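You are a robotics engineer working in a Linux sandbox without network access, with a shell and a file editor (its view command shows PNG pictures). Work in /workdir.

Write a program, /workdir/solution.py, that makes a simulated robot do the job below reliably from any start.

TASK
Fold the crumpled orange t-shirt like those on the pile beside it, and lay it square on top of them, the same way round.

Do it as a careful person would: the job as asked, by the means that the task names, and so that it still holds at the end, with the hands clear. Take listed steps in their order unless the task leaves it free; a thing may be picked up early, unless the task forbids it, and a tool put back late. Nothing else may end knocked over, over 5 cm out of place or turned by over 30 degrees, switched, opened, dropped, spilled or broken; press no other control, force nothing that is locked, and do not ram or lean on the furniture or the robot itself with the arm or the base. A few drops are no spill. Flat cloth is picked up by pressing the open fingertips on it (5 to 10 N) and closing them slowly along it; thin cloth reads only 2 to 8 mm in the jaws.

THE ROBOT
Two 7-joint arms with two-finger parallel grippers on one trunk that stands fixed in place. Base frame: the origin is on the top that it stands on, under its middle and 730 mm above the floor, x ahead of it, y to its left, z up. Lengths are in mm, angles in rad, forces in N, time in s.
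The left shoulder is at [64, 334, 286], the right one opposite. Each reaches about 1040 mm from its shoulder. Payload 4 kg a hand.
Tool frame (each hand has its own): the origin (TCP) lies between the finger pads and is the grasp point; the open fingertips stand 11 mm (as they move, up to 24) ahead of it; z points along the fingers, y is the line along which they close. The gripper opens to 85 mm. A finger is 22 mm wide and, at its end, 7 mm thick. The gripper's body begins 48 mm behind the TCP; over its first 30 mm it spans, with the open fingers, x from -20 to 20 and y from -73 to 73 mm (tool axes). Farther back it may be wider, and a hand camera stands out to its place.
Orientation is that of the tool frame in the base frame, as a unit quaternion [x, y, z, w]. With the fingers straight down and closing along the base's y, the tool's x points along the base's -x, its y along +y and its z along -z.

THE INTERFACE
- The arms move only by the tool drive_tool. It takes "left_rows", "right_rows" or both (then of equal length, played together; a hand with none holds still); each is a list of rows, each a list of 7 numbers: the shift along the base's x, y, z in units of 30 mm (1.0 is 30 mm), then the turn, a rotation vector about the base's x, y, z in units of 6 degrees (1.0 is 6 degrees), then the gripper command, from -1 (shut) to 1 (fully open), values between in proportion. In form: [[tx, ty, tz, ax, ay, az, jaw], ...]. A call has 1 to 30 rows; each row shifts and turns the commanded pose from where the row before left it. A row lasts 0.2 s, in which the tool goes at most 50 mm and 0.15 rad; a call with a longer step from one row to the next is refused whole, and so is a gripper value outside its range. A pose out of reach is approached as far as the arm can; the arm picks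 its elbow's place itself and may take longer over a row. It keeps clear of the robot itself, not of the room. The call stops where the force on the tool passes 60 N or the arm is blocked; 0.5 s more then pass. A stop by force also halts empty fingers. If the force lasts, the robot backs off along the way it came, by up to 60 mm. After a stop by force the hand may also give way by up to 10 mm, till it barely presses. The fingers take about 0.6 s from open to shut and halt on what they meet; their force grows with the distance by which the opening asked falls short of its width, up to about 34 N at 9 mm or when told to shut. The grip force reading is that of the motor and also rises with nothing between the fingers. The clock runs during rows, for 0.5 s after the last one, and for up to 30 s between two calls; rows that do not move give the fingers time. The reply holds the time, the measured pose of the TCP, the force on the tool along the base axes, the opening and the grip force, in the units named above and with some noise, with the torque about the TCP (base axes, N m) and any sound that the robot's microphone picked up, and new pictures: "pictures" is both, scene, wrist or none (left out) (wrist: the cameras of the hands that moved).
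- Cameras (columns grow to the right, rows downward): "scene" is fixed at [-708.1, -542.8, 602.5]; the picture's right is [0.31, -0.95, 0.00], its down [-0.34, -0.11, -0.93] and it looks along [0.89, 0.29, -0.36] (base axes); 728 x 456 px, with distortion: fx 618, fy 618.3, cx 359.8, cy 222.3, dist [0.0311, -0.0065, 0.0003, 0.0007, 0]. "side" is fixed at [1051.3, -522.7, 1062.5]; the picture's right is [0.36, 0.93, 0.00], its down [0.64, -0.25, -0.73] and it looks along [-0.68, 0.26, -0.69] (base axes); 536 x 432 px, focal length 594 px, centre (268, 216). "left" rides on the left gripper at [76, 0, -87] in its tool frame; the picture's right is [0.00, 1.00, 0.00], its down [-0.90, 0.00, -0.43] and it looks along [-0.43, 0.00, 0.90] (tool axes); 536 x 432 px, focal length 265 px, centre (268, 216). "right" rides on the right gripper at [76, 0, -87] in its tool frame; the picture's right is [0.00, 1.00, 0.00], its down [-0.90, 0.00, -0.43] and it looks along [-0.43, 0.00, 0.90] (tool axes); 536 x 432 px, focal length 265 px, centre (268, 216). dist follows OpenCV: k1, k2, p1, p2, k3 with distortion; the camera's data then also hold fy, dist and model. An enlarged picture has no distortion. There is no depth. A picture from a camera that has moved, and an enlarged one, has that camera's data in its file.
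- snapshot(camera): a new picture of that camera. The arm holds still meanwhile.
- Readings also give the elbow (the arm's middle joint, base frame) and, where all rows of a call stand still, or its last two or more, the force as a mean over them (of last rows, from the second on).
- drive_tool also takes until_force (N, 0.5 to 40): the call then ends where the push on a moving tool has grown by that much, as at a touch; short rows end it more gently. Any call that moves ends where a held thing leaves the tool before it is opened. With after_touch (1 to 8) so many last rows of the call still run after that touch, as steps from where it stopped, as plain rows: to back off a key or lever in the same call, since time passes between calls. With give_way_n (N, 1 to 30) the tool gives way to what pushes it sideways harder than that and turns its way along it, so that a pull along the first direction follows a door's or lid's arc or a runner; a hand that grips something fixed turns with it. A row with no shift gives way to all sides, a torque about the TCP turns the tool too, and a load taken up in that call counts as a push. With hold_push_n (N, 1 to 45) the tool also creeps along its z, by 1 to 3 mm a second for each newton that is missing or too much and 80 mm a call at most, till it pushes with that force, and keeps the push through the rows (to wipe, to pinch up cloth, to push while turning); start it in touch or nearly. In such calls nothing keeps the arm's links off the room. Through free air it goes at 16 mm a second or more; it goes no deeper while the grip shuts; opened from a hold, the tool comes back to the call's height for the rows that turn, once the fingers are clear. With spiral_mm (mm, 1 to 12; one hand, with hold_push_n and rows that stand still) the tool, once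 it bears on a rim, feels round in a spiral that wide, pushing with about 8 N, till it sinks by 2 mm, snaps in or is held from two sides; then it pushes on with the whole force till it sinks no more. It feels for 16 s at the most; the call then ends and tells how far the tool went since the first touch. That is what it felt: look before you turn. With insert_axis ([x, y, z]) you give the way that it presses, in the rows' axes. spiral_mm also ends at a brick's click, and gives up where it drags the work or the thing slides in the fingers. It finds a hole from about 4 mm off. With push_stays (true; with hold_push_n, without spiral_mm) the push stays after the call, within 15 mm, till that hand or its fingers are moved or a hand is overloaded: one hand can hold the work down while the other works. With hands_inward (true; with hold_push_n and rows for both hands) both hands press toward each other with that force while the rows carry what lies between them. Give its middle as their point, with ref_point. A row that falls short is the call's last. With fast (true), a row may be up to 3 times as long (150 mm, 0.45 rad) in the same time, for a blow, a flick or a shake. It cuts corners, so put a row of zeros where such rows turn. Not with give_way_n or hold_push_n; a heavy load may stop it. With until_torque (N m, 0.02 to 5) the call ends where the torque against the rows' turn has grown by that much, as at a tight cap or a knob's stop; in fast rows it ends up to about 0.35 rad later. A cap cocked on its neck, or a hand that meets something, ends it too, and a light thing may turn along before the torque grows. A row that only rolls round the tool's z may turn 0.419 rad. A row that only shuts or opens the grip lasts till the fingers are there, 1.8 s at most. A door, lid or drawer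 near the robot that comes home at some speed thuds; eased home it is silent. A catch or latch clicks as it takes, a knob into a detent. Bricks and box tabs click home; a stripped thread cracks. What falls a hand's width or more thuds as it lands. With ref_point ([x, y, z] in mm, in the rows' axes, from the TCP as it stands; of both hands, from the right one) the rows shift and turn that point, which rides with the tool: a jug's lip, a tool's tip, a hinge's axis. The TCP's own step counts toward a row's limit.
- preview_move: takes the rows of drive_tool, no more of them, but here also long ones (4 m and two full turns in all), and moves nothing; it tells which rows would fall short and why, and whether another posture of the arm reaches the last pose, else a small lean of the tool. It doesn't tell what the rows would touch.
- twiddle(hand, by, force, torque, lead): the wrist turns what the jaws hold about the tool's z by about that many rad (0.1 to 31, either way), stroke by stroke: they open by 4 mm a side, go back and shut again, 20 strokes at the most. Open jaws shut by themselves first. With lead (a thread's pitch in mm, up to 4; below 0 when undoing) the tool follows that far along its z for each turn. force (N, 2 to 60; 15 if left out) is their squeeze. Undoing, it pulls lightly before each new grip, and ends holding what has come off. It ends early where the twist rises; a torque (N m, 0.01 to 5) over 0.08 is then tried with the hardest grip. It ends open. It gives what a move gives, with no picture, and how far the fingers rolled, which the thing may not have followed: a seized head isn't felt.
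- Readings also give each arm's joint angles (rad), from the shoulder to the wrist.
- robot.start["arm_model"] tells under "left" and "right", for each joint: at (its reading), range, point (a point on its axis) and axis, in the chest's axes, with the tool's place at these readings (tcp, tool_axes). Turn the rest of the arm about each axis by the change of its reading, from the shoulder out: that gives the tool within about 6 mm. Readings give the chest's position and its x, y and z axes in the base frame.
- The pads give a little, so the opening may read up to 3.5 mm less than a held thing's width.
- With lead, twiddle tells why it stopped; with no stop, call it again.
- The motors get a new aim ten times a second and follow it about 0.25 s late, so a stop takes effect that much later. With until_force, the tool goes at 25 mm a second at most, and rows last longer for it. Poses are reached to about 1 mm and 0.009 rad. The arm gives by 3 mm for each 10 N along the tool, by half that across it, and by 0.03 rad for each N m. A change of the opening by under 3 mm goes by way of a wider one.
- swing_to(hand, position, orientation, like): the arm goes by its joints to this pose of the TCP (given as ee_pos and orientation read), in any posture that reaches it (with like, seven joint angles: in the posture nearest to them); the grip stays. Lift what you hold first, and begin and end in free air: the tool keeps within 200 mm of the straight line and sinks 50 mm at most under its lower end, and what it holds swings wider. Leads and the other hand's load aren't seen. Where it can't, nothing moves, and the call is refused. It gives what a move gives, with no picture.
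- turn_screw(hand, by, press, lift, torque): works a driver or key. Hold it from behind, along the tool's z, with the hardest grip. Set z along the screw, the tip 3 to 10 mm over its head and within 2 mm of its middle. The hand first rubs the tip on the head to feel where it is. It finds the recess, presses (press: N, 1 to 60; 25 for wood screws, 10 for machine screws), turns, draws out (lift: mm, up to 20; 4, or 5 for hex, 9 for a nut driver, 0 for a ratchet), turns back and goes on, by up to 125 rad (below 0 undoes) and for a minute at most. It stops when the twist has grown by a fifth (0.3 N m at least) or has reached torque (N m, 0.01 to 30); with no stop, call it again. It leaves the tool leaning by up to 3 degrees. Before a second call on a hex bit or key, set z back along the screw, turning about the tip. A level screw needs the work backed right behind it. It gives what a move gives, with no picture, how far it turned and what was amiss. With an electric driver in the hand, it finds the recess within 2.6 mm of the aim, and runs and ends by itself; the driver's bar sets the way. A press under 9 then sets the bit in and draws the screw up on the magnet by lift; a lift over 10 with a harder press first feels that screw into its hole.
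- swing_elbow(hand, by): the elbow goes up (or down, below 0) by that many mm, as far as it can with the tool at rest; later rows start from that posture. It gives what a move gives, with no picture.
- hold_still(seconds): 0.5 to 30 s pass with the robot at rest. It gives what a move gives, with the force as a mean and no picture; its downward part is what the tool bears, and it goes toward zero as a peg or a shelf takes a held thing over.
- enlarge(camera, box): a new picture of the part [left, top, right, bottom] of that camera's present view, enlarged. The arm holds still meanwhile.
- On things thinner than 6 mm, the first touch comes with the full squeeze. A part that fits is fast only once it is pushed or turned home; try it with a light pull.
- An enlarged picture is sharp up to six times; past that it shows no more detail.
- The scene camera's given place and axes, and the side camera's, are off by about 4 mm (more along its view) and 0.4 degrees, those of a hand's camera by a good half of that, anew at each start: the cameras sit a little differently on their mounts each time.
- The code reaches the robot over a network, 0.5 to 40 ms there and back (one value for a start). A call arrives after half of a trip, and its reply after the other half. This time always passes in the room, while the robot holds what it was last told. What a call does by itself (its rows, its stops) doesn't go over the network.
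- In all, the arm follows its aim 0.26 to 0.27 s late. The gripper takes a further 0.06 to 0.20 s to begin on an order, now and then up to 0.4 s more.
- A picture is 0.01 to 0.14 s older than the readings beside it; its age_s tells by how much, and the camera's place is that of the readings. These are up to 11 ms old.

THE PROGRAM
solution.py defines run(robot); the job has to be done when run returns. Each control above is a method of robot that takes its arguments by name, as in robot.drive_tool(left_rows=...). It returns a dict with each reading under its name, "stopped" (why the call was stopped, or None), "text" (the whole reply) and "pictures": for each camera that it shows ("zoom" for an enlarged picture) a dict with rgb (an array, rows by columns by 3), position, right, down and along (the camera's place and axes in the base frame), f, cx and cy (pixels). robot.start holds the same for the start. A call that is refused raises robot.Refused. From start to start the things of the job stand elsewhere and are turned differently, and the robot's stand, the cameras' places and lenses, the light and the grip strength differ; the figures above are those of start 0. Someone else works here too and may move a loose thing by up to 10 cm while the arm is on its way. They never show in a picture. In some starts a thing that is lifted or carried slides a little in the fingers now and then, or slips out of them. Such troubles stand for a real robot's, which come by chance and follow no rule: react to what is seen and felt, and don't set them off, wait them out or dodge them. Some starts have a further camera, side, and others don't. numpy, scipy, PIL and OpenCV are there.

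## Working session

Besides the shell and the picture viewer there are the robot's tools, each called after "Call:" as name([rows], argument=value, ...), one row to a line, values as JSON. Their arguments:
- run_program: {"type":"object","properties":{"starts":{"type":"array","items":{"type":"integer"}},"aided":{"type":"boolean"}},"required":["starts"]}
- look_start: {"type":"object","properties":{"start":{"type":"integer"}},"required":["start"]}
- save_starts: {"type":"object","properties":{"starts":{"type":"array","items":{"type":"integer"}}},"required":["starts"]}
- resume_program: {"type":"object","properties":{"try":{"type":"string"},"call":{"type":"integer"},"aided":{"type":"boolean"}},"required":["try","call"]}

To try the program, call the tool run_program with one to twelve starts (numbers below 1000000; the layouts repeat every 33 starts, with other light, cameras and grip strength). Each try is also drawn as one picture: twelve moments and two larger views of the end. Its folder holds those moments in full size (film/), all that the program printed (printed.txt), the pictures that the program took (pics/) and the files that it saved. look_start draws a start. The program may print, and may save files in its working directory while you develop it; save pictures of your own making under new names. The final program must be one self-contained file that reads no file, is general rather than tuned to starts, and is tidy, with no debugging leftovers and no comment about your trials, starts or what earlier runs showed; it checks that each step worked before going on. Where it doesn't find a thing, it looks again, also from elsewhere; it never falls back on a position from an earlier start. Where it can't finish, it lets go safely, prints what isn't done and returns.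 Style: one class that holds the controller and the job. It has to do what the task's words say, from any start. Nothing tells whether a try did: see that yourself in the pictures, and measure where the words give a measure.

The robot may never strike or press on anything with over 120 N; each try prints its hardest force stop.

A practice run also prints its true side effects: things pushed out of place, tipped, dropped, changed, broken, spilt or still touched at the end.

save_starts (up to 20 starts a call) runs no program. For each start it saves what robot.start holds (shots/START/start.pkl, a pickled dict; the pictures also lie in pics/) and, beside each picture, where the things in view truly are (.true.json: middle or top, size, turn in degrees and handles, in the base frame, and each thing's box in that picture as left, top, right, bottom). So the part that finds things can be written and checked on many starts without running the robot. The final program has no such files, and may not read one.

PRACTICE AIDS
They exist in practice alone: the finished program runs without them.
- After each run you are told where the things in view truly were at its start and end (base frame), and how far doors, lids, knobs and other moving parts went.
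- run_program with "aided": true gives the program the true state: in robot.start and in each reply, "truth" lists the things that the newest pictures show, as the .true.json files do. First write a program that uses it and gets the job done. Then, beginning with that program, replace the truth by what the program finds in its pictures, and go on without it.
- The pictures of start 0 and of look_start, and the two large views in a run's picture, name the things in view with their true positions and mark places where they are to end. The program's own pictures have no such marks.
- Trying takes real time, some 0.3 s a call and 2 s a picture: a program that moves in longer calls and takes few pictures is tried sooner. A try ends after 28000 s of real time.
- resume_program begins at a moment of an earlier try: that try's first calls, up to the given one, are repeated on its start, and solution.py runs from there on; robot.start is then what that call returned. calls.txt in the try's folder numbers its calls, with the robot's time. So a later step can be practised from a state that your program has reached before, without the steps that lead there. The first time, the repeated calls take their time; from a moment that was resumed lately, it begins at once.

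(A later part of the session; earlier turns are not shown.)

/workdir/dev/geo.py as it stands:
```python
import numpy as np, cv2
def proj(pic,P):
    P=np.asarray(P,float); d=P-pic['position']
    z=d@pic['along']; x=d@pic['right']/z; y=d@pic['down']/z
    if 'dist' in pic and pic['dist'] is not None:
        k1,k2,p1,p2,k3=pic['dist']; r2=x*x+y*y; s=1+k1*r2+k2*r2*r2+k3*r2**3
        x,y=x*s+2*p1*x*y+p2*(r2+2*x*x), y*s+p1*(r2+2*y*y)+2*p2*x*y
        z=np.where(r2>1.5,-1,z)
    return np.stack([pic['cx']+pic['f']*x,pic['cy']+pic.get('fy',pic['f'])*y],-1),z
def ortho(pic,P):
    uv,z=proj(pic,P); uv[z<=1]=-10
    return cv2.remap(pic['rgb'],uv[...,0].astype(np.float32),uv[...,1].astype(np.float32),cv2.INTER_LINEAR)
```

View /workdir/dev/o.png

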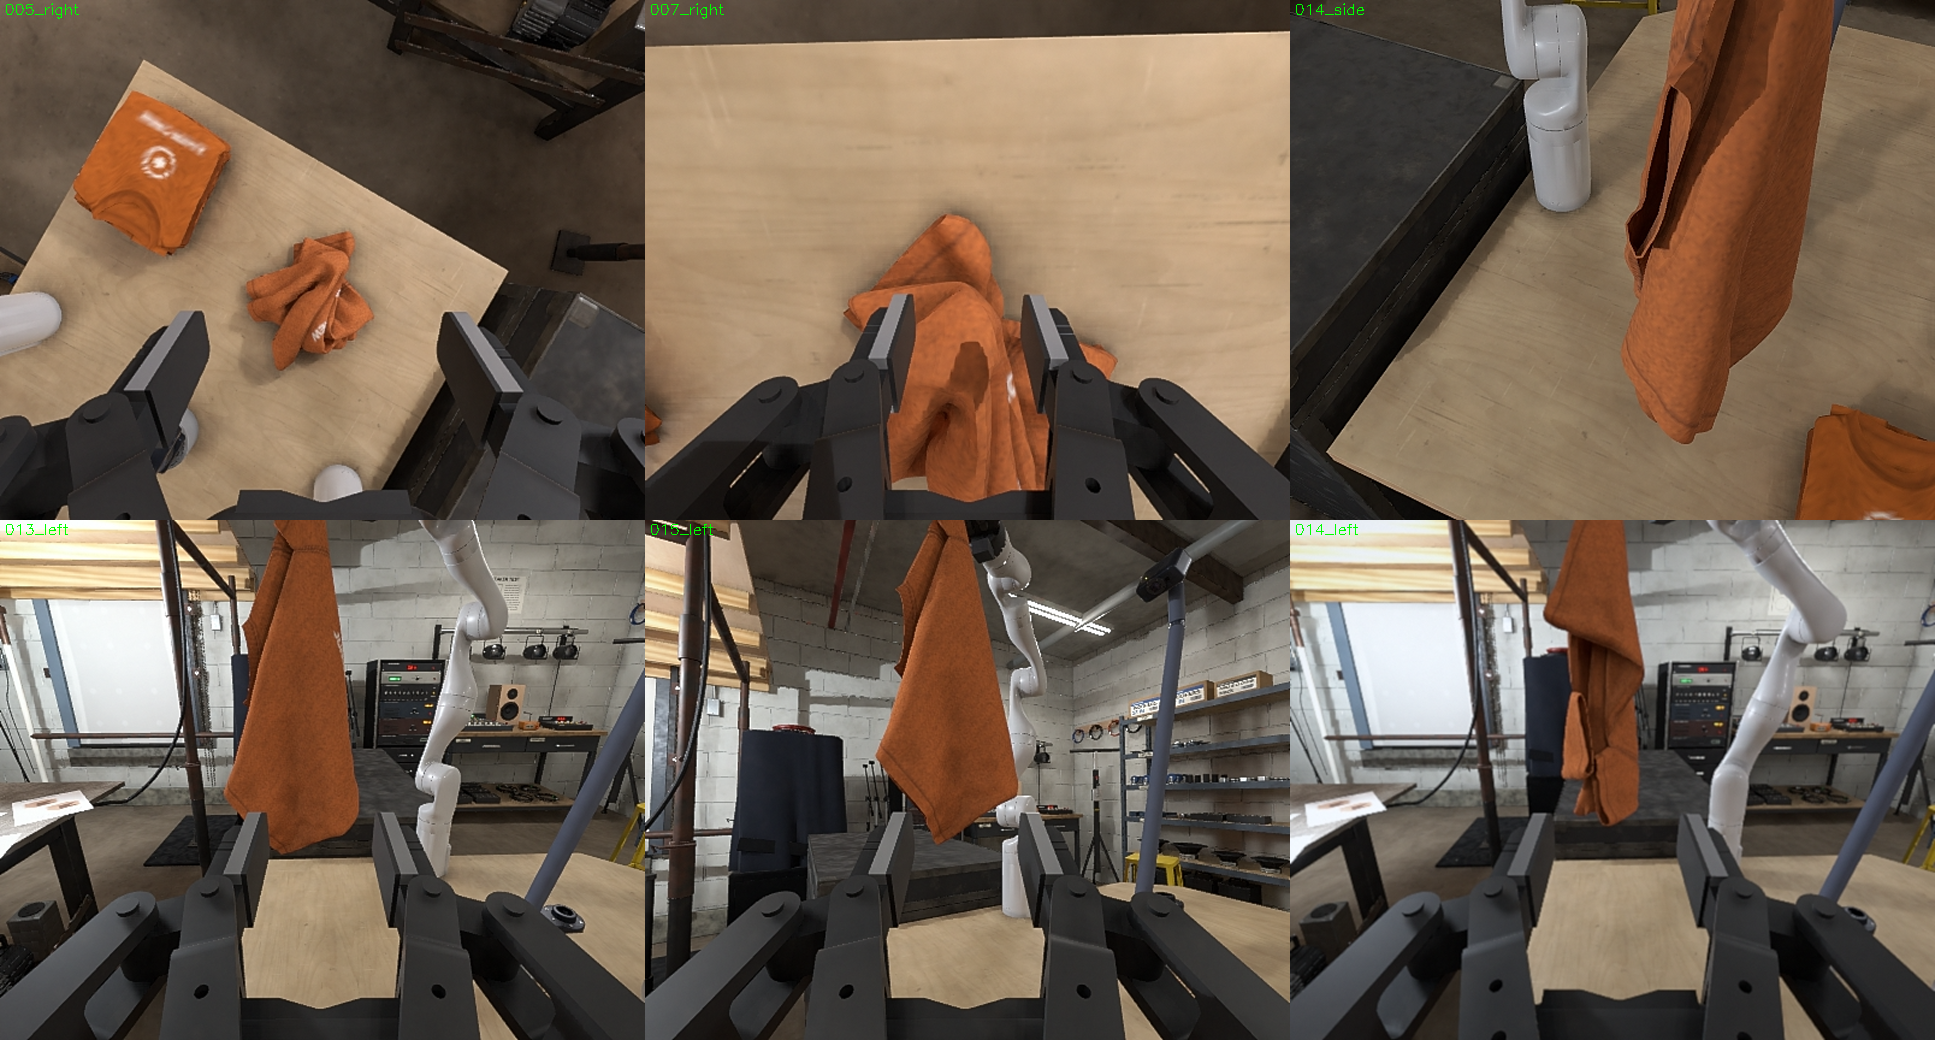

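```bash
cd /workdir; cat > dev/pole.py <<'E'
import json,numpy as np,cv2,pickle,sys
from geo import *
def load(f):
    p={k:(np.array(v) if isinstance(v,list) else v) for k,v in json.load(open(f+'.json')).items()}
    p['rgb']=cv2.imread(f+'.png')[:,:,::-1]; return p
# draw the y=0 plane as seen by cameras that look at it from the side
X,Z=np.meshgrid(np.arange(-600,300,2.),np.arange(1400,-50,-2.))
P=np.dstack([X,0*X,Z]); out=[]
for f in ['runs/004_start4/pics/015_left','shots/0/pics/000_scene','shots/17/pics/000_side','shots/18/pics/000_side']:
    a=ortho(load(f),P).copy()
    for x in range(-600,300,100): cv2.line(a,((x+600)//2,0),((x+600)//2,725),(0,255,0) if x else (255,0,0),1)
    for z in range(0,1400,100): cv2.line(a,(0,(1400-z)//2),(450,(1400-z)//2),(0,255,0) if z%500 else (255,0,0),1)
    out.append(a)
cv2.imwrite('dev/o.png',np.hstack(out)[:,:,::-1])
E
python3 dev/pole.py
```

```text
(no output)
```

View /workdir/dev/o.png

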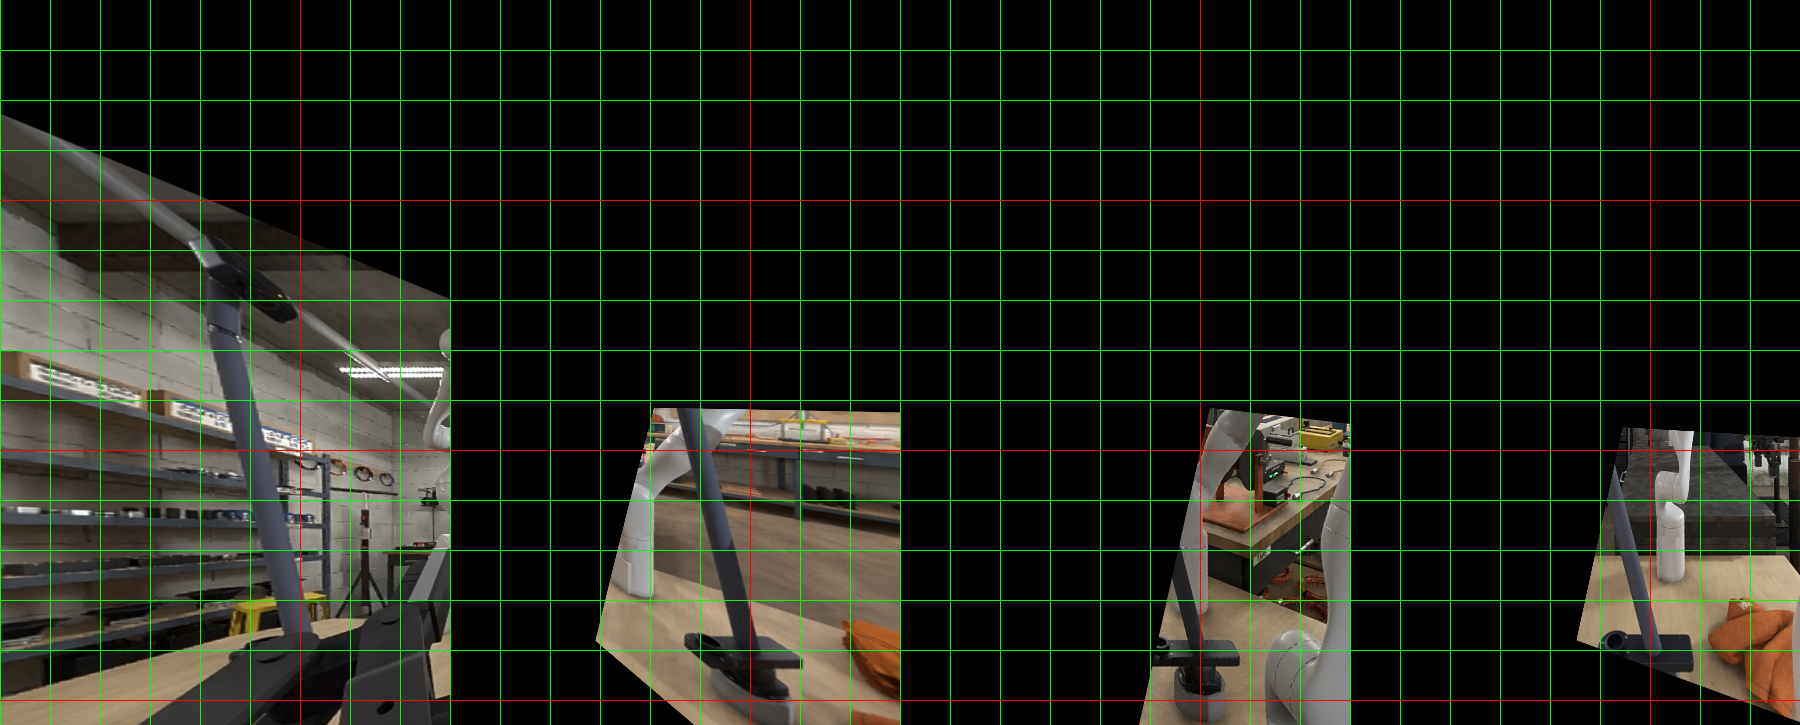

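```bash
mkdir -p /workdir/src; cd /workdir; cat > src/a_geom.py <<'E'
"""Spread a crumpled t-shirt, fold it like those on the pile and lay it on top of them."""
import itertools

import cv2
import numpy as np
from scipy import ndimage
from scipy.spatial import cKDTree
from scipy.spatial.transform import Rotation

# A hand's pose is [x, y, z, yaw, lean x, lean y]: with no lean the fingers point down, the tool's x
# (the camera's side) points along yaw, and the lean tips the fingers that many rad toward x and y.
HANDS = ("left", "right")
OTHER = {"left": "right", "right": "left"}
SHOULDER = {"left": np.array([60.0, 330.0, 286.0]), "right": np.array([60.0, -330.0, 286.0])}
UPPER_ARM, FOREARM, HAND_LENGTH = 421.0, 314.0, 310.0
FINGERTIP = 23.0
CAMERA_AT, CAMERA_PITCH = np.array([76.0, 0.0, -87.0]), 0.445
# The fixed parts of the robot as capsules (end, end, radius): mast, head, mast plate, arm columns.
TRUNK = [((0, 0, 90), (-160, 0, 800), 24), ((-120, -70, 850), (-120, 70, 850), 75), ((-80, 0, 60), (50, 0, 60), 50),
         ((60, 330, 0), (60, 330, 290), 50), ((60, -330, 0), (60, -330, 290), 50)]
ARM_RADII = np.array([50, 55, 45, 45, 50, 48, 48, 45, 36, 36, 28, 22], float)


def wrap(angle):
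    return (angle + np.pi) % (2 * np.pi) - np.pi


def heading(angle):
    return np.stack([np.cos(angle), np.sin(angle)], -1)


def bearing(vector):
    return np.arctan2(vector[..., 1], vector[..., 0])


def length(vector):
    return np.sqrt((vector * vector).sum(-1))


def blend(a, b, share):
    """Points between a and b, one row for each share."""
    return np.asarray(a, float) + np.multiply.outer(share, np.asarray(b, float) - a)


def placed(points, origin, angle):
    """Points (across, along) of a frame at origin whose 'along' points toward angle."""
    points, along = np.asarray(points, float), heading(np.asarray(angle, float))[..., None, :]
    across = np.stack([along[..., 1], -along[..., 0]], -1)
    return np.asarray(origin, float)[..., None, :] + points[..., :1] * across + points[..., 1:] * along


def local(points, origin, angle):
    """The inverse of placed, for one frame."""
    return (np.asarray(points, float) - origin) @ np.array([heading(angle - np.pi / 2), heading(angle)]).T


def tool_axes(pose):
    yaw, lx, ly = pose[..., 3], pose[..., 4], pose[..., 5]
    lean = np.hypot(lx, ly)
    sine, versine = np.sinc(lean / np.pi), -0.5 * np.sinc(lean / (2 * np.pi)) ** 2
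    share = np.cos(yaw) * lx + np.sin(yaw) * ly
    x = np.stack([np.cos(yaw) + share * versine * lx, np.sin(yaw) + share * versine * ly, share * sine], -1)
    z = np.stack([lx * sine, ly * sine, -np.cos(lean)], -1)
    return x, np.cross(z, x), z


def rotation(pose):
    return Rotation.from_matrix(np.stack(tool_axes(pose), -1))


def azimuth(hand, point):
    """The direction of a point from the arm's column; the cut lies on the arm's outer rear side."""
    side = np.sign(SHOULDER[hand][1])
    return wrap(bearing(point[..., :2] - SHOULDER[hand][:2]) + 0.6 * side) - 0.6 * side


def elbow_angles(out, up):
    """For a wrist so far out and up from the shoulder: its distance and the two links' elevations."""
    span = np.hypot(out, up)
    d = np.clip(span, 120.0, UPPER_ARM + FOREARM - 0.1)
    rise = np.arctan2(up, out)
    upper = rise + np.arccos((UPPER_ARM ** 2 + d * d - FOREARM ** 2) / (2 * UPPER_ARM * d))
    fore = rise - np.arccos((FOREARM ** 2 + d * d - UPPER_ARM ** 2) / (2 * FOREARM * d))
    return span, upper, fore


def lean_table():
    """The least outward lean with which the hand reaches each (radius, height), on a 20 mm grid."""
    radius, height, lean = np.meshgrid(np.arange(0, 1100, 20.0), np.arange(0, 1000, 20.0),
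                                       np.linspace(-0.7, 1.7, 97), indexing="ij")
    out = radius - HAND_LENGTH * np.sin(lean)
    span, _, fore = elbow_angles(out, height + HAND_LENGTH * np.cos(lean) - SHOULDER["left"][2])
    slack = np.minimum.reduce([690 - span, span - 280, 300 * (1.86 - np.abs(fore + np.pi / 2 - lean)), out - 90])
    best = np.argmax(np.minimum(slack, 0) - np.abs(lean), -1)
    return ndimage.gaussian_filter(lean[0, 0][best], 0.8, mode="nearest")


LEAN_TABLE = lean_table()


def reach_lean(hand, point):
    radius = length(point[..., :2] - SHOULDER[hand][:2])
    lean = ndimage.map_coordinates(LEAN_TABLE, [radius.ravel() / 20, point[..., 2].ravel() / 20], order=1, mode="nearest")
    return lean.reshape(radius.shape)[..., None] * heading(azimuth(hand, point))


def posed(hand, xy, z, yaw=None):
    """The pose at a place that leans no more than it has to; without a yaw the camera faces outward."""
    xy = np.asarray(xy, float)
    point = np.concatenate([xy, np.broadcast_to(z, xy.shape[:-1])[..., None]], -1)
    yaw = azimuth(hand, point) if yaw is None else np.broadcast_to(yaw, xy.shape[:-1])
    return np.concatenate([point, np.asarray(yaw)[..., None], reach_lean(hand, point)], -1)


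def arm_shape(hand, pose):
    """The centres of the spheres that cover the arm, elbow up, and the slack in its joints (about mm)."""
    x, y, z = tool_axes(pose)
    tcp, shoulder = pose[..., :3], SHOULDER[hand]
    wrist = tcp - HAND_LENGTH * z
    out, turn = length(wrist[..., :2] - shoulder[:2]), azimuth(hand, wrist)
    span, upper, _ = elbow_angles(out, wrist[..., 2] - shoulder[2])
    elbow = shoulder + UPPER_ARM * np.concatenate([np.cos(upper)[..., None] * heading(turn), np.sin(upper)[..., None]], -1)
    fore = wrist - elbow
    bend = np.arccos(np.clip((fore * z).sum(-1) / length(fore), -1, 1))
    slack = np.minimum.reduce([725 - span, 1.5 * (span - 250), 300 * (2.02 - bend), out - 45,
                               300 * (3.12 - np.abs(turn)), 150 * (2.95 - np.abs(pose[..., 3] - turn))])
    centres = [(shoulder + 2 * elbow) / 3, elbow, elbow + fore / 3, wrist - fore / 3, wrist, tcp - 225 * z, tcp - 145 * z,
               tcp - 160 * z + 55 * x, tcp - 75 * z + 30 * y, tcp - 75 * z - 30 * y, tcp - 87 * z + 76 * x, tcp - 10 * z]
    return np.stack(centres, -2), slack


def trunk_distance(points):
    nearest = np.inf
    for a, b, radius in TRUNK:
        offset, axis = points - a, np.subtract(b, a, dtype=float)
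        along = np.clip(offset @ axis / (axis @ axis), 0, 1)
        nearest = np.minimum(nearest, length(offset - along[..., None] * axis) - radius)
    return nearest


def clearance(hand, pose):
    """How far (mm) a pose is from the arm's limits and from the trunk."""
    centres, slack = arm_shape(hand, pose)
    return np.minimum(slack, (trunk_distance(centres) - ARM_RADII).min(-1))


def gap(poses):
    """The room (mm) between the two arms."""
    left, right = (arm_shape(hand, poses[hand])[0] for hand in HANDS)
    between = length(left[..., :, None, :] - right[..., None, :, :]) - ARM_RADII[:, None] - ARM_RADII
    return between.min((-1, -2))


def joint_clearance(poses):
    return np.minimum.reduce([gap(poses)] + [clearance(hand, poses[hand]) for hand in HANDS])


def led(hand, points, start, end, share):
    """A path through the points whose yaw and lean pass from those of start to those of end."""
    lean = reach_lean(hand, points)
    lean += blend(start[4:] - reach_lean(hand, start[:3]), end[4:] - reach_lean(hand, end[:3]), share)
    return np.column_stack([points, blend(start[3], end[3], share), lean])


def routes(hand, start, end):
    """Ways from one pose to another, the most direct first; the later ones swing round the column."""
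    share = np.linspace(0, 1, 41)
    ways = [led(hand, blend(start[:3], end[:3], share), start, end, share)]
    base, bump = SHOULDER[hand][:2], np.minimum(1, 1.6 * np.sin(np.pi * share))
    ends = np.array([start, end])
    first, last = azimuth(hand, ends)
    mast = -2.0 * np.sign(base[1])
    for height, inner in ((0, 1000), (220, 1000), (400, 1000), (400, 330), (480, 230)):
        turn, radius = blend(first, last, share), blend(*length(ends[:, :2] - base), share)
        z = blend(start[2], end[2], share)
        radius -= bump * np.maximum(radius - inner, 0)
        if (first - mast) * (last - mast) < 0:
            share = np.linspace(0, 1, 41)
            stage = np.clip(2 * share - 0.5, 0, 1)
            turn = blend(first, last, 0.3 * share + 0.7 * stage)
            near = np.interp(turn * np.sign(last - first), np.sign(last - first) * mast + np.array([-1.1, -0.3, 0.15, 0.6]), [0, 1, 1, 0])
            pull = np.minimum(np.maximum(near, 0.8 * bump ** 2), bump ** 0.5)
            radius += pull * (185 - radius)
            z += pull * (np.clip(z, max(height, 330), 590) - z)
        else:
            z += bump * np.maximum(height - z, 0)
        way = led(hand, np.column_stack([base + radius[:, None] * heading(turn), z]), start, end, share)
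        way[:, 3] = turn + blend(start[3] - first, end[3] - last, share)
        ways.append(way)
    return ways
E
cat > dev/t1.py <<'E'
import sys; sys.path.insert(0,'/workdir/src')
from a_geom import *
import time
np.set_printoptions(precision=2,suppress=True,linewidth=200)
print(np.degrees(LEAN_TABLE[5:50:3,0:45:4]).round())
for a,b in [(((480,-110),620),((-470,70),640)),(((400,-100),480),((-150,-250),480)),(((-400,0),330),((425,247),350))]:
    A=posed('right',*a);B=posed('right',*b)
    print(clearance('right',A),clearance('right',B),[clearance('right',w).min().round() for w in routes('right',A,B)])
    print(np.column_stack([routes('right',A,B)[1],clearance('right',routes('right',A,B)[1])])[::3])
E
python3 dev/t1.py
```

```text
[[-36. -35. -26.  -3.  -1.  -1.   5.  13.  21.  30.  42.  42.]
 [-23. -21. -11.  -0.   0.   0.   5.  17.  24.  33.  45.  47.]
 [-12.  -8.  -1.  -0.   0.   0.   2.  17.  28.  36.  47.  52.]
 [ -1.  -0.  -0.   0.   0.   0.   1.  15.  28.  39.  49.  58.]
 [  0.   0.   0.   0.   0.   0.   1.  14.  27.  40.  55.  66.]
 [  0.   0.   0.   0.   0.   0.   2.  14.  27.  43.  59.  74.]
 [  0.   0.   0.   0.   0.   0.   4.  16.  31.  47.  62.  76.]
 [  0.   0.   0.   0.   0.   0.   9.  23.  37.  51.  66.  79.]
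 [  0.   0.   0.   0.   0.   7.  19.  31.  43.  56.  70.  83.]
 [  0.   0.   0.   2.   8.  17.  27.  38.  50.  62.  75.  88.]
 [  3.   4.   7.  12.  18.  26.  35.  46.  56.  68.  81.  95.]
 [ 14.  15.  18.  22.  28.  36.  44.  53.  64.  76.  89.  97.]
 [ 26.  26.  29.  33.  38.  45.  53.  63.  73.  86.  97.  97.]
 [ 39.  39.  41.  44.  49.  56.  64.  73.  85.  96.  97.  97.]
 [ 59.  55.  55.  58.  63.  69.  78.  89.  97.  97.  97.  97.]]
38.474559753236235 3.746609436937433 [np.float64(-106.0), np.float64(-48.0), np.float64(-48.0), np.float64(-48.0), np.float64(-37.0), np.float64(-35.0)]
[[ 480.   -110.    620.      0.48    0.45    0.23   38.47]
 [ 452.66 -101.09  617.98    0.53    0.4     0.23   39.05]
 [ 369.66 -130.17  609.07    0.57    0.32    0.2    52.56]
 [ 264.82 -184.28  596.9     0.62    0.32    0.23   53.17]
 [ 236.29 -146.84  597.2     0.8     0.27    0.28   53.34]
 [ 185.42 -105.61  597.5     1.06    0.19    0.34   53.49]
 [ 125.08  -78.36  597.8     1.32    0.1     0.37   53.62]
 [  59.13  -83.92  596.36    1.57   -0.      0.39   52.81]
 [  12.42 -151.22  590.      1.83   -0.09    0.35   28.89]
 [ -31.4  -169.15  590.      2.09   -0.18    0.32   28.89]
 [-129.52 -135.86  599.      2.34   -0.27    0.27  -10.86]
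 [-218.6   -69.32  610.5     2.39   -0.28    0.26  -48.46]
 [-301.97  -20.83  620.37    2.43   -0.39    0.33  -32.48]
 [-360.36   -2.67  626.3     2.48   -0.5     0.39  -15.61]]
56.04245803710148 55.96230676635936 [np.float64(44.0), np.float64(14.0), np.float64(14.0), np.float64(14.0), np.float64(14.0), np.float64(27.0)]
[[ 400.   -100.    480.      0.59    0.04    0.02   56.04]
 [ 358.27 -106.12  480.      0.64    0.02    0.02   57.96]
 [ 290.19 -138.86  480.      0.69    0.01    0.01   58.79]
 [ 223.43 -180.14  480.      0.74    0.03    0.02   55.79]
 [ 188.42 -152.67  480.      0.94    0.02    0.03   55.61]
 [ 133.81 -126.83  480.      1.22    0.01    0.04   55.43]
 [  74.96 -117.15  480.      1.5     0.      0.04   55.23]
 [  21.77 -148.99  480.      1.78   -0.01    0.06   53.04]
 [ -26.49 -166.46  480.      2.06   -0.03    0.06   39.67]
 [ -81.95 -182.07  480.      2.34   -0.03    0.03   19.48]
 [-114.72 -228.17  480.      2.61   -0.04    0.02   52.11]
 [-132.48 -230.14  480.      2.66   -0.03    0.02   51.23]
 [-150.84 -233.44  480.      2.71   -0.03    0.01   54.17]
 [-152.46 -245.06  480.      2.76   -0.03    0.01   56.16]]
58.78499104920161 38.300843427224095 [np.float64(-46.0), np.float64(17.0), np.float64(17.0), np.float64(27.0), np.float64(38.0), np.float64(24.0)]
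[[-400.     -0.    330.      2.52   -0.      0.     58.78]
 [-206.67 -124.6   331.5     2.49    0.      0.     74.27]
 [-140.74 -164.2   333.      2.45    0.      0.     88.48]
 [-123.24 -167.86  334.5     2.42    0.      0.     80.59]
 [ -60.1  -189.28  336.      2.28    0.      0.     78.5 ]
 [ -30.9  -168.87  337.5     2.08    0.      0.     50.92]
 [   1.67 -154.44  339.      1.89    0.      0.     45.42]
 [  25.11  -58.76  340.5     1.7     0.      0.     31.7 ]
 [  77.85  -55.36  342.      1.51    0.      0.     70.1 ]
 [ 130.6   -62.18  343.5     1.31    0.      0.    119.79]
 [ 181.38  -79.1   345.      1.12    0.      0.    172.71]
 [ 244.23   19.92  346.5     1.09    0.      0.    174.99]
 [ 345.55  170.27  348.      1.05    0.01    0.02   45.83]
 [ 413.63  243.31  349.5     1.02    0.15    0.25   38.22]]
```

```bash
cd /workdir; python3 - <<'E'
s=open('src/a_geom.py').read()
s=s.replace("from scipy import ndimage\n","from scipy import ndimage, optimize\n")
i=s.index("def arm_shape")
s=s[:i]+'''def arm_shape(hand, pose):
    """The centres of the spheres that cover the arm, elbow up, and the slack in its joints (about mm)."""
    x, y, z = tool_axes(pose)
    tcp, shoulder = pose[..., :3], SHOULDER[hand]
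    wrist = tcp - HAND_LENGTH * z
    out, turn = length(wrist[..., :2] - shoulder[:2]), azimuth(hand, wrist)
    span, upper, _ = elbow_angles(out, wrist[..., 2] - shoulder[2])
    elbow = shoulder + UPPER_ARM * np.concatenate([np.cos(upper)[..., None] * heading(turn), np.sin(upper)[..., None]], -1)
    fore = wrist - elbow
    bend = np.arccos(np.clip((fore * z).sum(-1) / length(fore), -1, 1))
    slack = [728 - span, 1.5 * (span - 248), 300 * (2.02 - bend), out - 45,
             300 * (3.15 - np.abs(turn)), 150 * (2.95 - np.abs(pose[..., 3] - turn))]
    centres = [(shoulder + 2 * elbow) / 3, elbow, elbow + fore / 3, wrist - fore / 3, wrist, tcp - 225 * z, tcp - 145 * z,
               tcp - 160 * z + 55 * x, tcp - 75 * z + 30 * y, tcp - 75 * z - 30 * y, tcp - 87 * z + 76 * x, tcp - 10 * z]
    return np.stack(centres, -2), np.stack(slack, -1)


def trunk_distance(points):
    nearest = np.inf
    for a, b, radius in TRUNK:
        offset, axis = points - a, np.subtract(b, a, dtype=float)
        along = np.clip(offset @ axis / (axis @ axis), 0, 1)
        nearest = np.minimum(nearest, length(offset - along[..., None] * axis) - radius)
    return nearest


def margins(poses):
    """How far (mm) one arm or both are from each joint limit, from the trunk and from each other."""
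    found, spheres = [], []
    for hand, pose in poses.items():
        centres, slack = arm_shape(hand, pose)
        found += [slack, trunk_distance(centres) - ARM_RADII]
        spheres.append(centres)
    if len(spheres) == 2:
        found.append((length(spheres[0][..., None, :] - spheres[1][..., None, :, :]) - ARM_RADII).min(-1) - ARM_RADII)
    shape = found[-1].shape[:-1]
    return np.concatenate([np.broadcast_to(part, shape + part.shape[-1:]) for part in found], -1)


def clearance(poses):
    return margins(poses).min(-1)


def led(hand, points, start, end, share):
    """A path through the points whose yaw and lean pass from those of start to those of end."""
    lean = reach_lean(hand, points)
    lean += blend(start[4:] - reach_lean(hand, start[:3]), end[4:] - reach_lean(hand, end[:3]), share)
    return np.column_stack([points, blend(start[3], end[3], share), lean])


def swung(hand, start, end, share):
    """A first guess at a way: round the arm's column, and drawn in where it has to pass the mast."""
    base, ends = SHOULDER[hand][:2], np.array([start, end])
    first, last = azimuth(hand, ends)
    turn, radius, z = blend(first, last, share), blend(*length(ends[:, :2] - base), share), blend(start[2], end[2], share)
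    mast = -2.0 * np.sign(base[1])
    if (first - mast) * (last - mast) < 0:
        middle = np.clip((mast - first) / (last - first), 0.35, 0.65)
        turn = np.interp(share, [0, middle, 1], [first, mast, last])
        pull = np.interp(share, [0, middle - 0.12, middle + 0.12, 1], [0, 1, 1, 0])
        radius += pull * (185 - radius)
        z += pull * (np.clip(z, 330, 590) - z)
    way = led(hand, np.column_stack([base + radius[:, None] * heading(turn), z]), start, end, share)
    way[:, 3] = turn + blend(start[3] - first, end[3] - last, share)
    return way


def route(starts, ends, floor):
    """Smooth ways for the hands in ends that keep clear of the robot and, between their ends, above floor."""
    share, order = np.linspace(0, 1, 31), np.arange(1, 8)
    waves, scale = np.sin(np.pi * np.outer(share, order)) / order, np.array([1, 1, 1, 1 / 150, 1 / 250, 1 / 250])
    moving, stiffness = list(ends), (1 + 0.1 * order ** 2)[:, None]
    lines = np.array([blend(starts[hand], ends[hand], share) for hand in moving])
    guess = np.array([swung(hand, starts[hand], ends[hand], share) for hand in moving])
    lowest = np.array([np.minimum.reduce([np.full_like(share, floor), line[0, 2] + 2500 * share, line[-1, 2] + 2500 * (1 - share)])
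                       for line in lines])
    nudges = np.vstack([np.zeros(6 * len(moving)), np.eye(6 * len(moving))]).reshape(-1, len(moving), 1, 6) * scale

    def ways(bends):
        return lines + waves @ bends.reshape(len(moving), -1, 6) * scale

    def cost(bends):
        tried = ways(bends) + nudges
        poses = {**starts, **{hand: tried[:, i] for i, hand in enumerate(moving)}}
        harm = (np.maximum(30 - margins(poses), 0) ** 2).sum(-1) + (np.maximum(lowest - tried[..., 2], 0) ** 2).sum(1)
        slope = (harm[1:] - harm[0]).reshape(len(moving), 6, -1).transpose(0, 2, 1)
        bends = bends.reshape(len(moving), -1, 6)
        return 20 * harm[0].sum() + (stiffness * bends ** 2).sum(), (20 * waves.T @ slope + 2 * stiffness * bends).ravel()

    first = (np.linalg.pinv(waves) @ ((guess - lines) / scale)).ravel()
    best = optimize.minimize(cost, first, jac=True, method="L-BFGS-B", options={"maxfun": 45, "ftol": 2e-3}).x
    found = dict(zip(moving, ways(best)))
    return found, clearance({**starts, **found}).min()
'''
open('src/a_geom.py','w').write(s)
E
cat > dev/t1.py <<'E'
import sys; sys.path.insert(0,'/workdir/src')
from a_geom import *
import time
np.set_printoptions(precision=2,suppress=True,linewidth=200)
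L=posed('left',(-150,255),480)
for a,b,fl in [(((480,-110),620),((-470,40),640),590),(((400,-100),480),((-150,-250),480),300),(((-400,0),330),((425,247),350),330),(((-500,-250),100),((-250,40),100),100)]:
    A=posed('right',*a);B=posed('right',*b)
    t=time.time(); w,m=route({'left':L,'right':A},{'right':B},fl); print(time.time()-t,m,clearance({'left':L,'right':B}))
    print(np.column_stack([w['right'],clearance({'left':L,**w})])[::3])
E
python3 dev/t1.py
```

```text
0.06296849250793457 8.456663237977835 8.456663237977835
[[ 480.   -110.    620.      0.48    0.45    0.23   41.47]
 [ 380.41 -116.91  614.07    0.7     0.35    0.27   55.86]
 [ 281.12 -122.27  608.93    0.91    0.25    0.31   52.82]
 [ 181.71 -127.75  603.03    1.12    0.15    0.34   35.88]
 [  82.93 -132.26  597.39    1.34    0.05    0.39   36.06]
 [ -15.21 -137.49  592.21    1.55   -0.07    0.46   32.74]
 [-112.63 -137.56  588.13    1.76   -0.2     0.56   27.77]
 [-208.29 -116.56  590.72    1.96   -0.33    0.61   29.89]
 [-302.11  -75.76  601.79    2.15   -0.45    0.61   55.86]
 [-390.39  -23.59  618.69    2.34   -0.58    0.58   35.98]
 [-470.     40.    640.      2.53   -0.72    0.5     8.46]]
0.1135869026184082 29.976538437551348 55.862936499174594
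[[ 400.   -100.    480.      0.59    0.04    0.02   55.86]
 [ 345.06 -115.1   479.26    0.81    0.03    0.02   55.86]
 [ 290.15 -130.26  478.51    1.03    0.02    0.02   55.86]
 [ 235.18 -145.41  477.77    1.25    0.01    0.02   55.86]
 [ 180.16 -160.53  477.08    1.47    0.01    0.02   52.1 ]
 [ 125.13 -175.62  476.45    1.69   -0.      0.02   41.41]
 [  70.08 -190.63  476.01    1.9    -0.01    0.02   32.5 ]
 [  15.03 -205.59  476.18    2.12   -0.01    0.02   30.14]
 [ -40.   -220.5   477.12    2.34   -0.02    0.02   35.91]
 [ -95.01 -235.29  478.51    2.56   -0.03    0.01   46.04]
 [-150.   -250.    480.      2.78   -0.03    0.01   55.86]]
0.03931069374084473 23.948262835086865 41.300843427224095
[[-400.      0.    330.      2.52   -0.      0.     55.86]
 [-308.11  -39.37  334.32    2.41   -0.01    0.12   55.86]
 [-217.32  -74.5   338.44    2.3    -0.01    0.24   55.86]
 [-126.44 -101.57  342.49    2.18   -0.02    0.34   53.11]
 [ -37.85 -103.92  345.88    2.04   -0.01    0.4    23.95]
 [  45.04  -70.74  347.84    1.87    0.01    0.41   55.86]
 [ 123.64  -15.    348.69    1.7     0.04    0.4    55.86]
 [ 200.28   48.09  349.18    1.53    0.07    0.37   55.86]
 [ 275.59  113.8   349.52    1.35    0.1     0.33   55.86]
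 [ 350.3   180.36  349.76    1.18    0.14    0.3    55.86]
 [ 425.    247.    350.      1.01    0.17    0.27   41.3 ]]
0.017876863479614258 21.399295821397146 21.399295821397146
[[-500.   -250.    100.      3.      0.      0.     45.09]
 [-474.99 -221.13  100.      2.93    0.      0.     55.86]
 [-450.01 -192.19  100.      2.85   -0.     -0.     55.86]
 [-425.07 -163.26  100.01    2.78   -0.     -0.     55.86]
 [-400.07 -134.42  100.01    2.71    0.     -0.     55.86]
 [-375.06 -105.56  100.01    2.63   -0.     -0.     55.86]
 [-350.13  -76.54  100.01    2.56   -0.     -0.     55.86]
 [-325.18  -47.49  100.01    2.49   -0.     -0.     55.86]
 [-300.2   -18.56  100.01    2.41   -0.     -0.     55.86]
 [-275.18   10.53  100.01    2.34    0.      0.     47.19]
 [-250.     40.    100.      2.27    0.      0.     21.4 ]]
```

```bash
cd /workdir; cat > dev/t1.py <<'E'
import sys,pickle; sys.path.insert(0,'/workdir/src')
from a_geom import *
np.set_printoptions(precision=2,suppress=True,linewidth=200)
for s in range(0,33):
    d=pickle.load(open(f'shots/{s}/start.pkl','rb'))
    o=[]
    for h in HANDS:
        q=np.array(d[h+'_joint angles']); p=np.array(d[h+'_ee_pos']); x=Rotation.from_quat(d[h+'_orientation']).as_matrix()[:,0]
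        o.append(f"{q[[1,2,4,6]]} {wrap(bearing(x)-azimuth(h,p)):.2f}")
    print(s,*o)
E
python3 dev/t1.py
```

```text
0 [ 0.58 -0.01  0.    2.4 ] -2.40 [ 0.34  0.69 -0.22 -2.42] -2.65
1 [ 0.38  0.23 -0.09 -2.35] 2.43 [ 0.36 -0.01  0.    2.33] 2.32
2 [ 0.64 -0.59  0.34  2.43] -2.67 [ 0.68 -1.52  0.68  2.37] 3.06
3 [ 0.66  0.04 -0.02  2.35] -2.34 [ 0.17  0.48 -0.08 -2.57] -2.67
4 [ 0.14 -0.42  0.06  2.46] -2.52 [ 0.45  1.33 -0.44 -2.62] -3.11
5 [ 0.42 -0.23  0.09  2.47] -2.54 [ 0.7  -1.46  0.7   2.33] 3.02
6 [ 0.18 -0.31  0.06  2.43] -2.49 [ 0.76 -1.65  0.76  2.31] -3.14
7 [ 0.26  0.58 -0.14 -2.47] 2.63 [ 0.65  0.01 -0.01  2.34] 2.33
8 [ 0.45 -0.48  0.22  2.39] -2.58 [ 0.54 -1.42  0.54  2.51] 3.05
9 [ 0.62 -0.48  0.27  2.47] -2.65 [ 0.6  -1.28  0.58  2.43] 3.00
10 [ 0.35 -0.52  0.18  2.49] -2.66 [ 0.57 -1.27  0.55  2.46] 2.99
11 [ 0.45 -0.69  0.3   2.35] -2.63 [ 0.58 -1.22  0.55  2.44] 2.97
12 [ 0.42 -0.33  0.13  2.44] -2.55 [ 0.65 -1.57  0.65  2.4 ] 3.09
13 [ 0.66  0.01 -0.01  2.34] -2.34 [ 0.38  0.2  -0.07 -2.35] -2.42
14 [ 0.35 -0.52  0.18  2.49] -2.66 [ 0.54  1.   -0.46 -2.63] -3.06
15 [ 0.57 -0.02  0.01  2.4 ] -2.40 [ 0.37  0.65 -0.22 -2.43] -2.64
16 [ 0.43 -0.44  0.18  2.42] -2.59 [ 0.58 -1.28  0.55  2.44] 2.97
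17 [ 0.52 -0.15  0.07  2.4 ] -2.45 [ 0.35  0.85 -0.27 -2.48] -2.75
18 [ 0.38 -0.55  0.2   2.45] -2.63 [-0.54  1.16  0.5   2.32] 3.00
19 [ 0.65  0.01 -0.01  2.35] -2.35 [ 0.33  1.03 -0.29 -2.48] -2.80
20 [ 0.35 -0.55  0.18  2.48] -2.65 [ 0.52 -1.41  0.52  2.54] 3.06
21 [ 0.61 -0.49  0.27  2.48] -2.66 [ 0.72 -1.52  0.72  2.32] 3.05
22 [ 0.41 -0.26  0.1   2.47] -2.55 [ 0.69 -1.6   0.69  2.37] 3.11
23 [ 0.32  1.02 -0.28 -2.49] 2.79 [ 0.38 -0.    0.    2.33] 2.33
24 [ 0.62  0.   -0.    2.37] -2.36 [ 0.05  0.39 -0.02 -2.77] -2.80
25 [ 0.74 -0.55  0.36  2.48] -2.70 [ 0.73 -1.5   0.73  2.3 ] 3.04
26 [ 0.45 -0.27  0.12  2.43] -2.51 [-0.51  1.24  0.48  2.33] 2.96
27 [ 0.6   0.02 -0.01  2.39] -2.38 [ 0.41  0.42 -0.17 -2.35] -2.51
28 [ 0.39 -0.3   0.11  2.48] -2.58 [ 0.62 -1.47  0.62  2.42] 3.04
29 [ 0.65  0.04 -0.02  2.36] -2.34 [ 0.43  0.37 -0.16 -2.37] -2.51
30 [ 0.42 -0.17  0.07  2.48] -2.53 [-0.67  1.32  0.64  2.45] -3.08
31 [ 0.22 -0.37  0.08  2.39] -2.47 [ 0.59 -1.23  0.56  2.44] 2.97
32 [ 0.62 -0.49  0.28  2.47] -2.68 [-0.53  1.26  0.51  2.3 ] 2.96
```

```bash
cd /workdir; cat > src/c_motion.py <<'E'


class Mishap(Exception):
    """A step did not go as planned; the job goes on from a new look."""


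class ShirtFolder:
    def __init__(self, robot):
        self.robot, self.reply = robot, dict(robot.start)
        self.pose = {hand: self.measured(hand) for hand in HANDS}
        self.jaw = {hand: float(np.clip(self.reply[hand + "_width"], 0, 85)) for hand in HANDS}
        self.rows = {hand: [] for hand in HANDS}
        self.room = self.pile = None

    # ---- moving ----

    def call(self, name, **arguments):
        reply = getattr(self.robot, name)(**arguments)
        self.reply.update(reply)
        return reply

    def measured(self, hand):
        point = np.array(self.reply[hand + "_ee_pos"], float)
        turn = Rotation.from_quat(self.reply[hand + "_orientation"])
        z = turn.apply([0, 0, 1])
        lean = np.arccos(np.clip(-z[2], -1, 1)) * heading(bearing(z))
        x = (Rotation.from_rotvec([-lean[1], lean[0], 0]) * turn).apply([1, 0, 0])
        outward = azimuth(hand, point)
        return np.array([*point, outward + wrap(bearing(x) - outward), *lean])

    def queue(self, ways, pace=48.0, ramp=1):
        """Add rows that follow the ways at up to pace mm a row, easing in and out over ramp rows."""
        turn = 0.14 if pace < 50 else 0.25
        effort = 1e-6
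        for hand, way in ways.items():
            turns, wrist = rotation(way), way[:, :3] - HAND_LENGTH * tool_axes(way)[2]
            effort = np.maximum.reduce([effort + np.zeros(len(way) - 1), length(np.diff(way[:, :3], axis=0)) / pace,
                                        (turns[1:] * turns[:-1].inv()).magnitude() / turn,
                                        np.abs(np.diff(azimuth(hand, wrist))) / 0.25])
        spent = np.concatenate([[0], np.cumsum(effort)])
        for count in itertools.count(1):
            rank = np.arange(1, count + 1)
            speeds = np.minimum(1, np.minimum(rank, rank[::-1]) / (ramp + 1))
            if speeds.sum() >= spent[-1]:
                break
        for mark in np.cumsum(speeds) * spent[-1] / speeds.sum():
            self.step({hand: np.array([np.interp(mark, spent, part) for part in way.T]) for hand, way in ways.items()})

    def step(self, poses=None):
        """Add one row that ends at these poses; the other hands stand still."""
        for hand in HANDS:
            before, after = self.pose[hand], (poses or {}).get(hand, self.pose[hand])
            turn = (rotation(after) * rotation(before).inv()).as_rotvec(degrees=True)
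            self.rows[hand].append([*map(float, (after - before)[:3] / 30), *map(float, turn / 6), self.jaw[hand] / 42.5 - 1])
            self.pose[hand] = after

    def send(self, hands=HANDS, **options):
        """Play the queued rows, and make sure that the hands got there."""
        rows, self.rows = self.rows, {hand: [] for hand in HANDS}
        for first in range(0, len(rows["left"]), 30):
            batch = {hand + "_rows": rows[hand][first:first + 30] for hand in hands}
            steps = np.concatenate(list(batch.values()))
            fast = length(steps[:, :3]).max() > 1.65 or length(steps[:, 3:6]).max() > 1.42
            reply = self.call("drive_tool", **batch, **options, **({"fast": True} if fast else {}))
            if reply["stopped"]:
                self.pose = {hand: self.measured(hand) for hand in HANDS}
                raise Mishap(reply["stopped"])
        off = {hand: self.measured(hand) for hand in HANDS}
        if "hold_push_n" in options:
            for hand in hands:
                self.pose[hand] = np.concatenate([off[hand][:3], self.pose[hand][3:]])
        elif max(length(off[hand][:3] - self.pose[hand][:3]) for hand in HANDS) > 25:
            self.pose = off
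            raise Mishap("an arm fell short of its aim")

    def travel(self, goals, floor=130.0, pace=90.0, ramp=1):
        """Queue a way round the robot's own parts; where both hands cannot go at once, they take turns."""
        ways, spare = route(self.pose, goals, floor)
        plans = [(spare, [ways])]
        if spare < 0 and len(goals) == 2:
            for first, second in itertools.permutations(goals):
                one, spare_one = route(self.pose, {first: goals[first]}, floor)
                two, spare_two = route({**self.pose, first: goals[first]}, {second: goals[second]}, floor)
                plans.append((min(spare_one, spare_two), [one, two]))
        spare, legs = max(plans, key=lambda plan: plan[0])
        if spare < min(-20, clearance(self.pose) - 10):
            raise Mishap("no free way for the arms")
        for ways in legs:
            self.queue(ways, pace, ramp)

    def shift(self, hands, offset, pace=48.0, ramp=0):
        self.queue({hand: np.array([self.pose[hand], self.pose[hand] + [*offset, 0, 0, 0]]) for hand in hands}, pace, ramp)

    def ready_posture(self, hand, pose):
        """Swing an arm to a pose with its elbow up and its wrist in the middle of its travel."""
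        wrist = pose[:3] - HAND_LENGTH * tool_axes(pose)[2]
        _, upper, fore = elbow_angles(length(wrist[:2] - SHOULDER[hand][:2]), wrist[2] - SHOULDER[hand][2])
        like = [-np.sign(SHOULDER[hand][1]) * azimuth(hand, wrist), np.pi / 2 - upper, 0, upper - fore, 0,
                fore + np.pi / 2 - length(pose[4:]), 0]
        self.call("swing_to", hand=hand, position=pose[:3].tolist(), orientation=rotation(pose).as_quat().tolist(),
                  like=[float(angle) for angle in like])
        self.pose[hand] = self.measured(hand)

    @staticmethod
    def outlook(hand, turn, radius=230.0, lean=0.6, z=500.0):
        """A high pose near the arm's column from which its camera looks out along turn."""
        return np.array([*SHOULDER[hand][:2] + radius * heading(turn), z, turn, *lean * heading(turn)])
E
cat > src/dev_log.py <<'E'


import time as _time, json as _json, pickle as _pickle, traceback as _tb


class DevMixin:
    def __init__(self, robot):
        self._t0 = _time.time(); self._n = 0; self._log = open('log.txt', 'w')
        super().__init__(robot)

    def note(self, *a):
        with np.printoptions(precision=2, suppress=True, linewidth=200):
            print(*a, file=self._log, flush=True)

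    def call(self, name, **k):
        r = super().call(name, **k); self._n += 1
        if name in ('snapshot', 'enlarge'):
            self.note(f'#{self._n} {name} {k}')
        else:
            n = len(k.get('left_rows', k.get('right_rows', [])))
            self.note(f"#{self._n} [{_time.time()-self._t0:.0f} t={r.get('t')}] {name} n={n}", {a: b for a, b in k.items() if 'rows' not in a and name == 'drive_tool'})
            for h in HANDS:
                if h + '_ee_pos' in r:
                    m = self.measured(h)
                    self.note(f"     {h[0]} {m[:3].round()} {m[3:]} err {(m-self.pose[h])[:3].round(1)} {np.degrees((rotation(m)*rotation(self.pose[h]).inv()).magnitude()):.1f} F{r[h+'_wrist_force']} w{r[h+'_width']} g{r[h+'_grasp_force']} q{np.round(r[h+'_joint angles'],2)}")
            for l in r['text'].split('\n'):
                if not l.startswith(('t:', 'left_', 'right_', 'chest', 'left joints', 'right joints')): self.note('     !', l[:300])
        for t in r.get('truth', []):
            if 'crew' in t['name']:
                self.truth = t; self.note('     TRUTH', {a: b for a, b in t.items() if a not in ('name', 'box')})
            elif t['centre'][2] > 45: self.true_pile = t
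        return r
E
cat > dev/e3.py <<'E'


class Dev(DevMixin, ShirtFolder):
    def go(self):
        for h, sg in (('right', -1), ('left', 1)):
            self.ready_posture(h, self.outlook(h, 0.45 * sg, 300))
        for turn, rad, lean in ((0.45, 300, .6), (-0.6, 230, .6), (-1.6, 150, .25), (-2.75, 230, .5)):
            self.travel({h: self.outlook(h, turn * sg, rad, lean) for h, sg in (('right', -1), ('left', 1))}, 400)
            self.send(pictures='wrist')
        print(self.true_pile)
        c = self.robot.start['left_ee_pos']
        if abs(c[0] - 356.9) < 2:
            P = posed
            for g in [dict(right=P('right', (-470, 40), 640)), dict(right=P('right', (-260, -300), 330, 1.9), left=P('left', (-480, 60), 70, -1.2)),
                      dict(right=P('right', (-600, -270), 400, 1.57), left=P('left', (-600, 270), 400, -1.57)),
                      dict(right=P('right', (-200, -270), 60, 1.57), left=P('left', (-200, 270), 60, -1.57)),
                      dict(right=P('right', (-190, -150), 60, 1.57), left=P('left', (-190, 150), 60, -1.57)),
                      dict(right=P('right', (-250, 40), 60, 3.14), left=self.outlook('left', -2.75)),
                      dict(right=P('right', (-600, -60), 60, 1.57), left=P('left', (-600, 90), 60, -1.57)),
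                      dict(right=P('right', (-420, -200), 530, 3.14), left=P('left', (-180, 120), 530, -3.14)),
                      dict(right=P('right', (-470, 40), 640), left=self.outlook('left', -2.75)),
                      dict(right=P('right', (300, -200), 620)),
                      dict(left=P('left', (400, 250), 330))]:
                try:
                    self.note('goal', g, clearance({**self.pose, **g}))
                    self.travel(g, min(590, *[min(g[h][2], self.pose[h][2]) for h in g])); self.send()
                except Mishap as e:
                    self.note('MISHAP', e)


def run(robot):
    Dev(robot).go()
E
cat src/a_geom.py src/c_motion.py src/dev_log.py dev/e3.py > solution.py; python3 -c "import solution"
```

```text
(no output)
```

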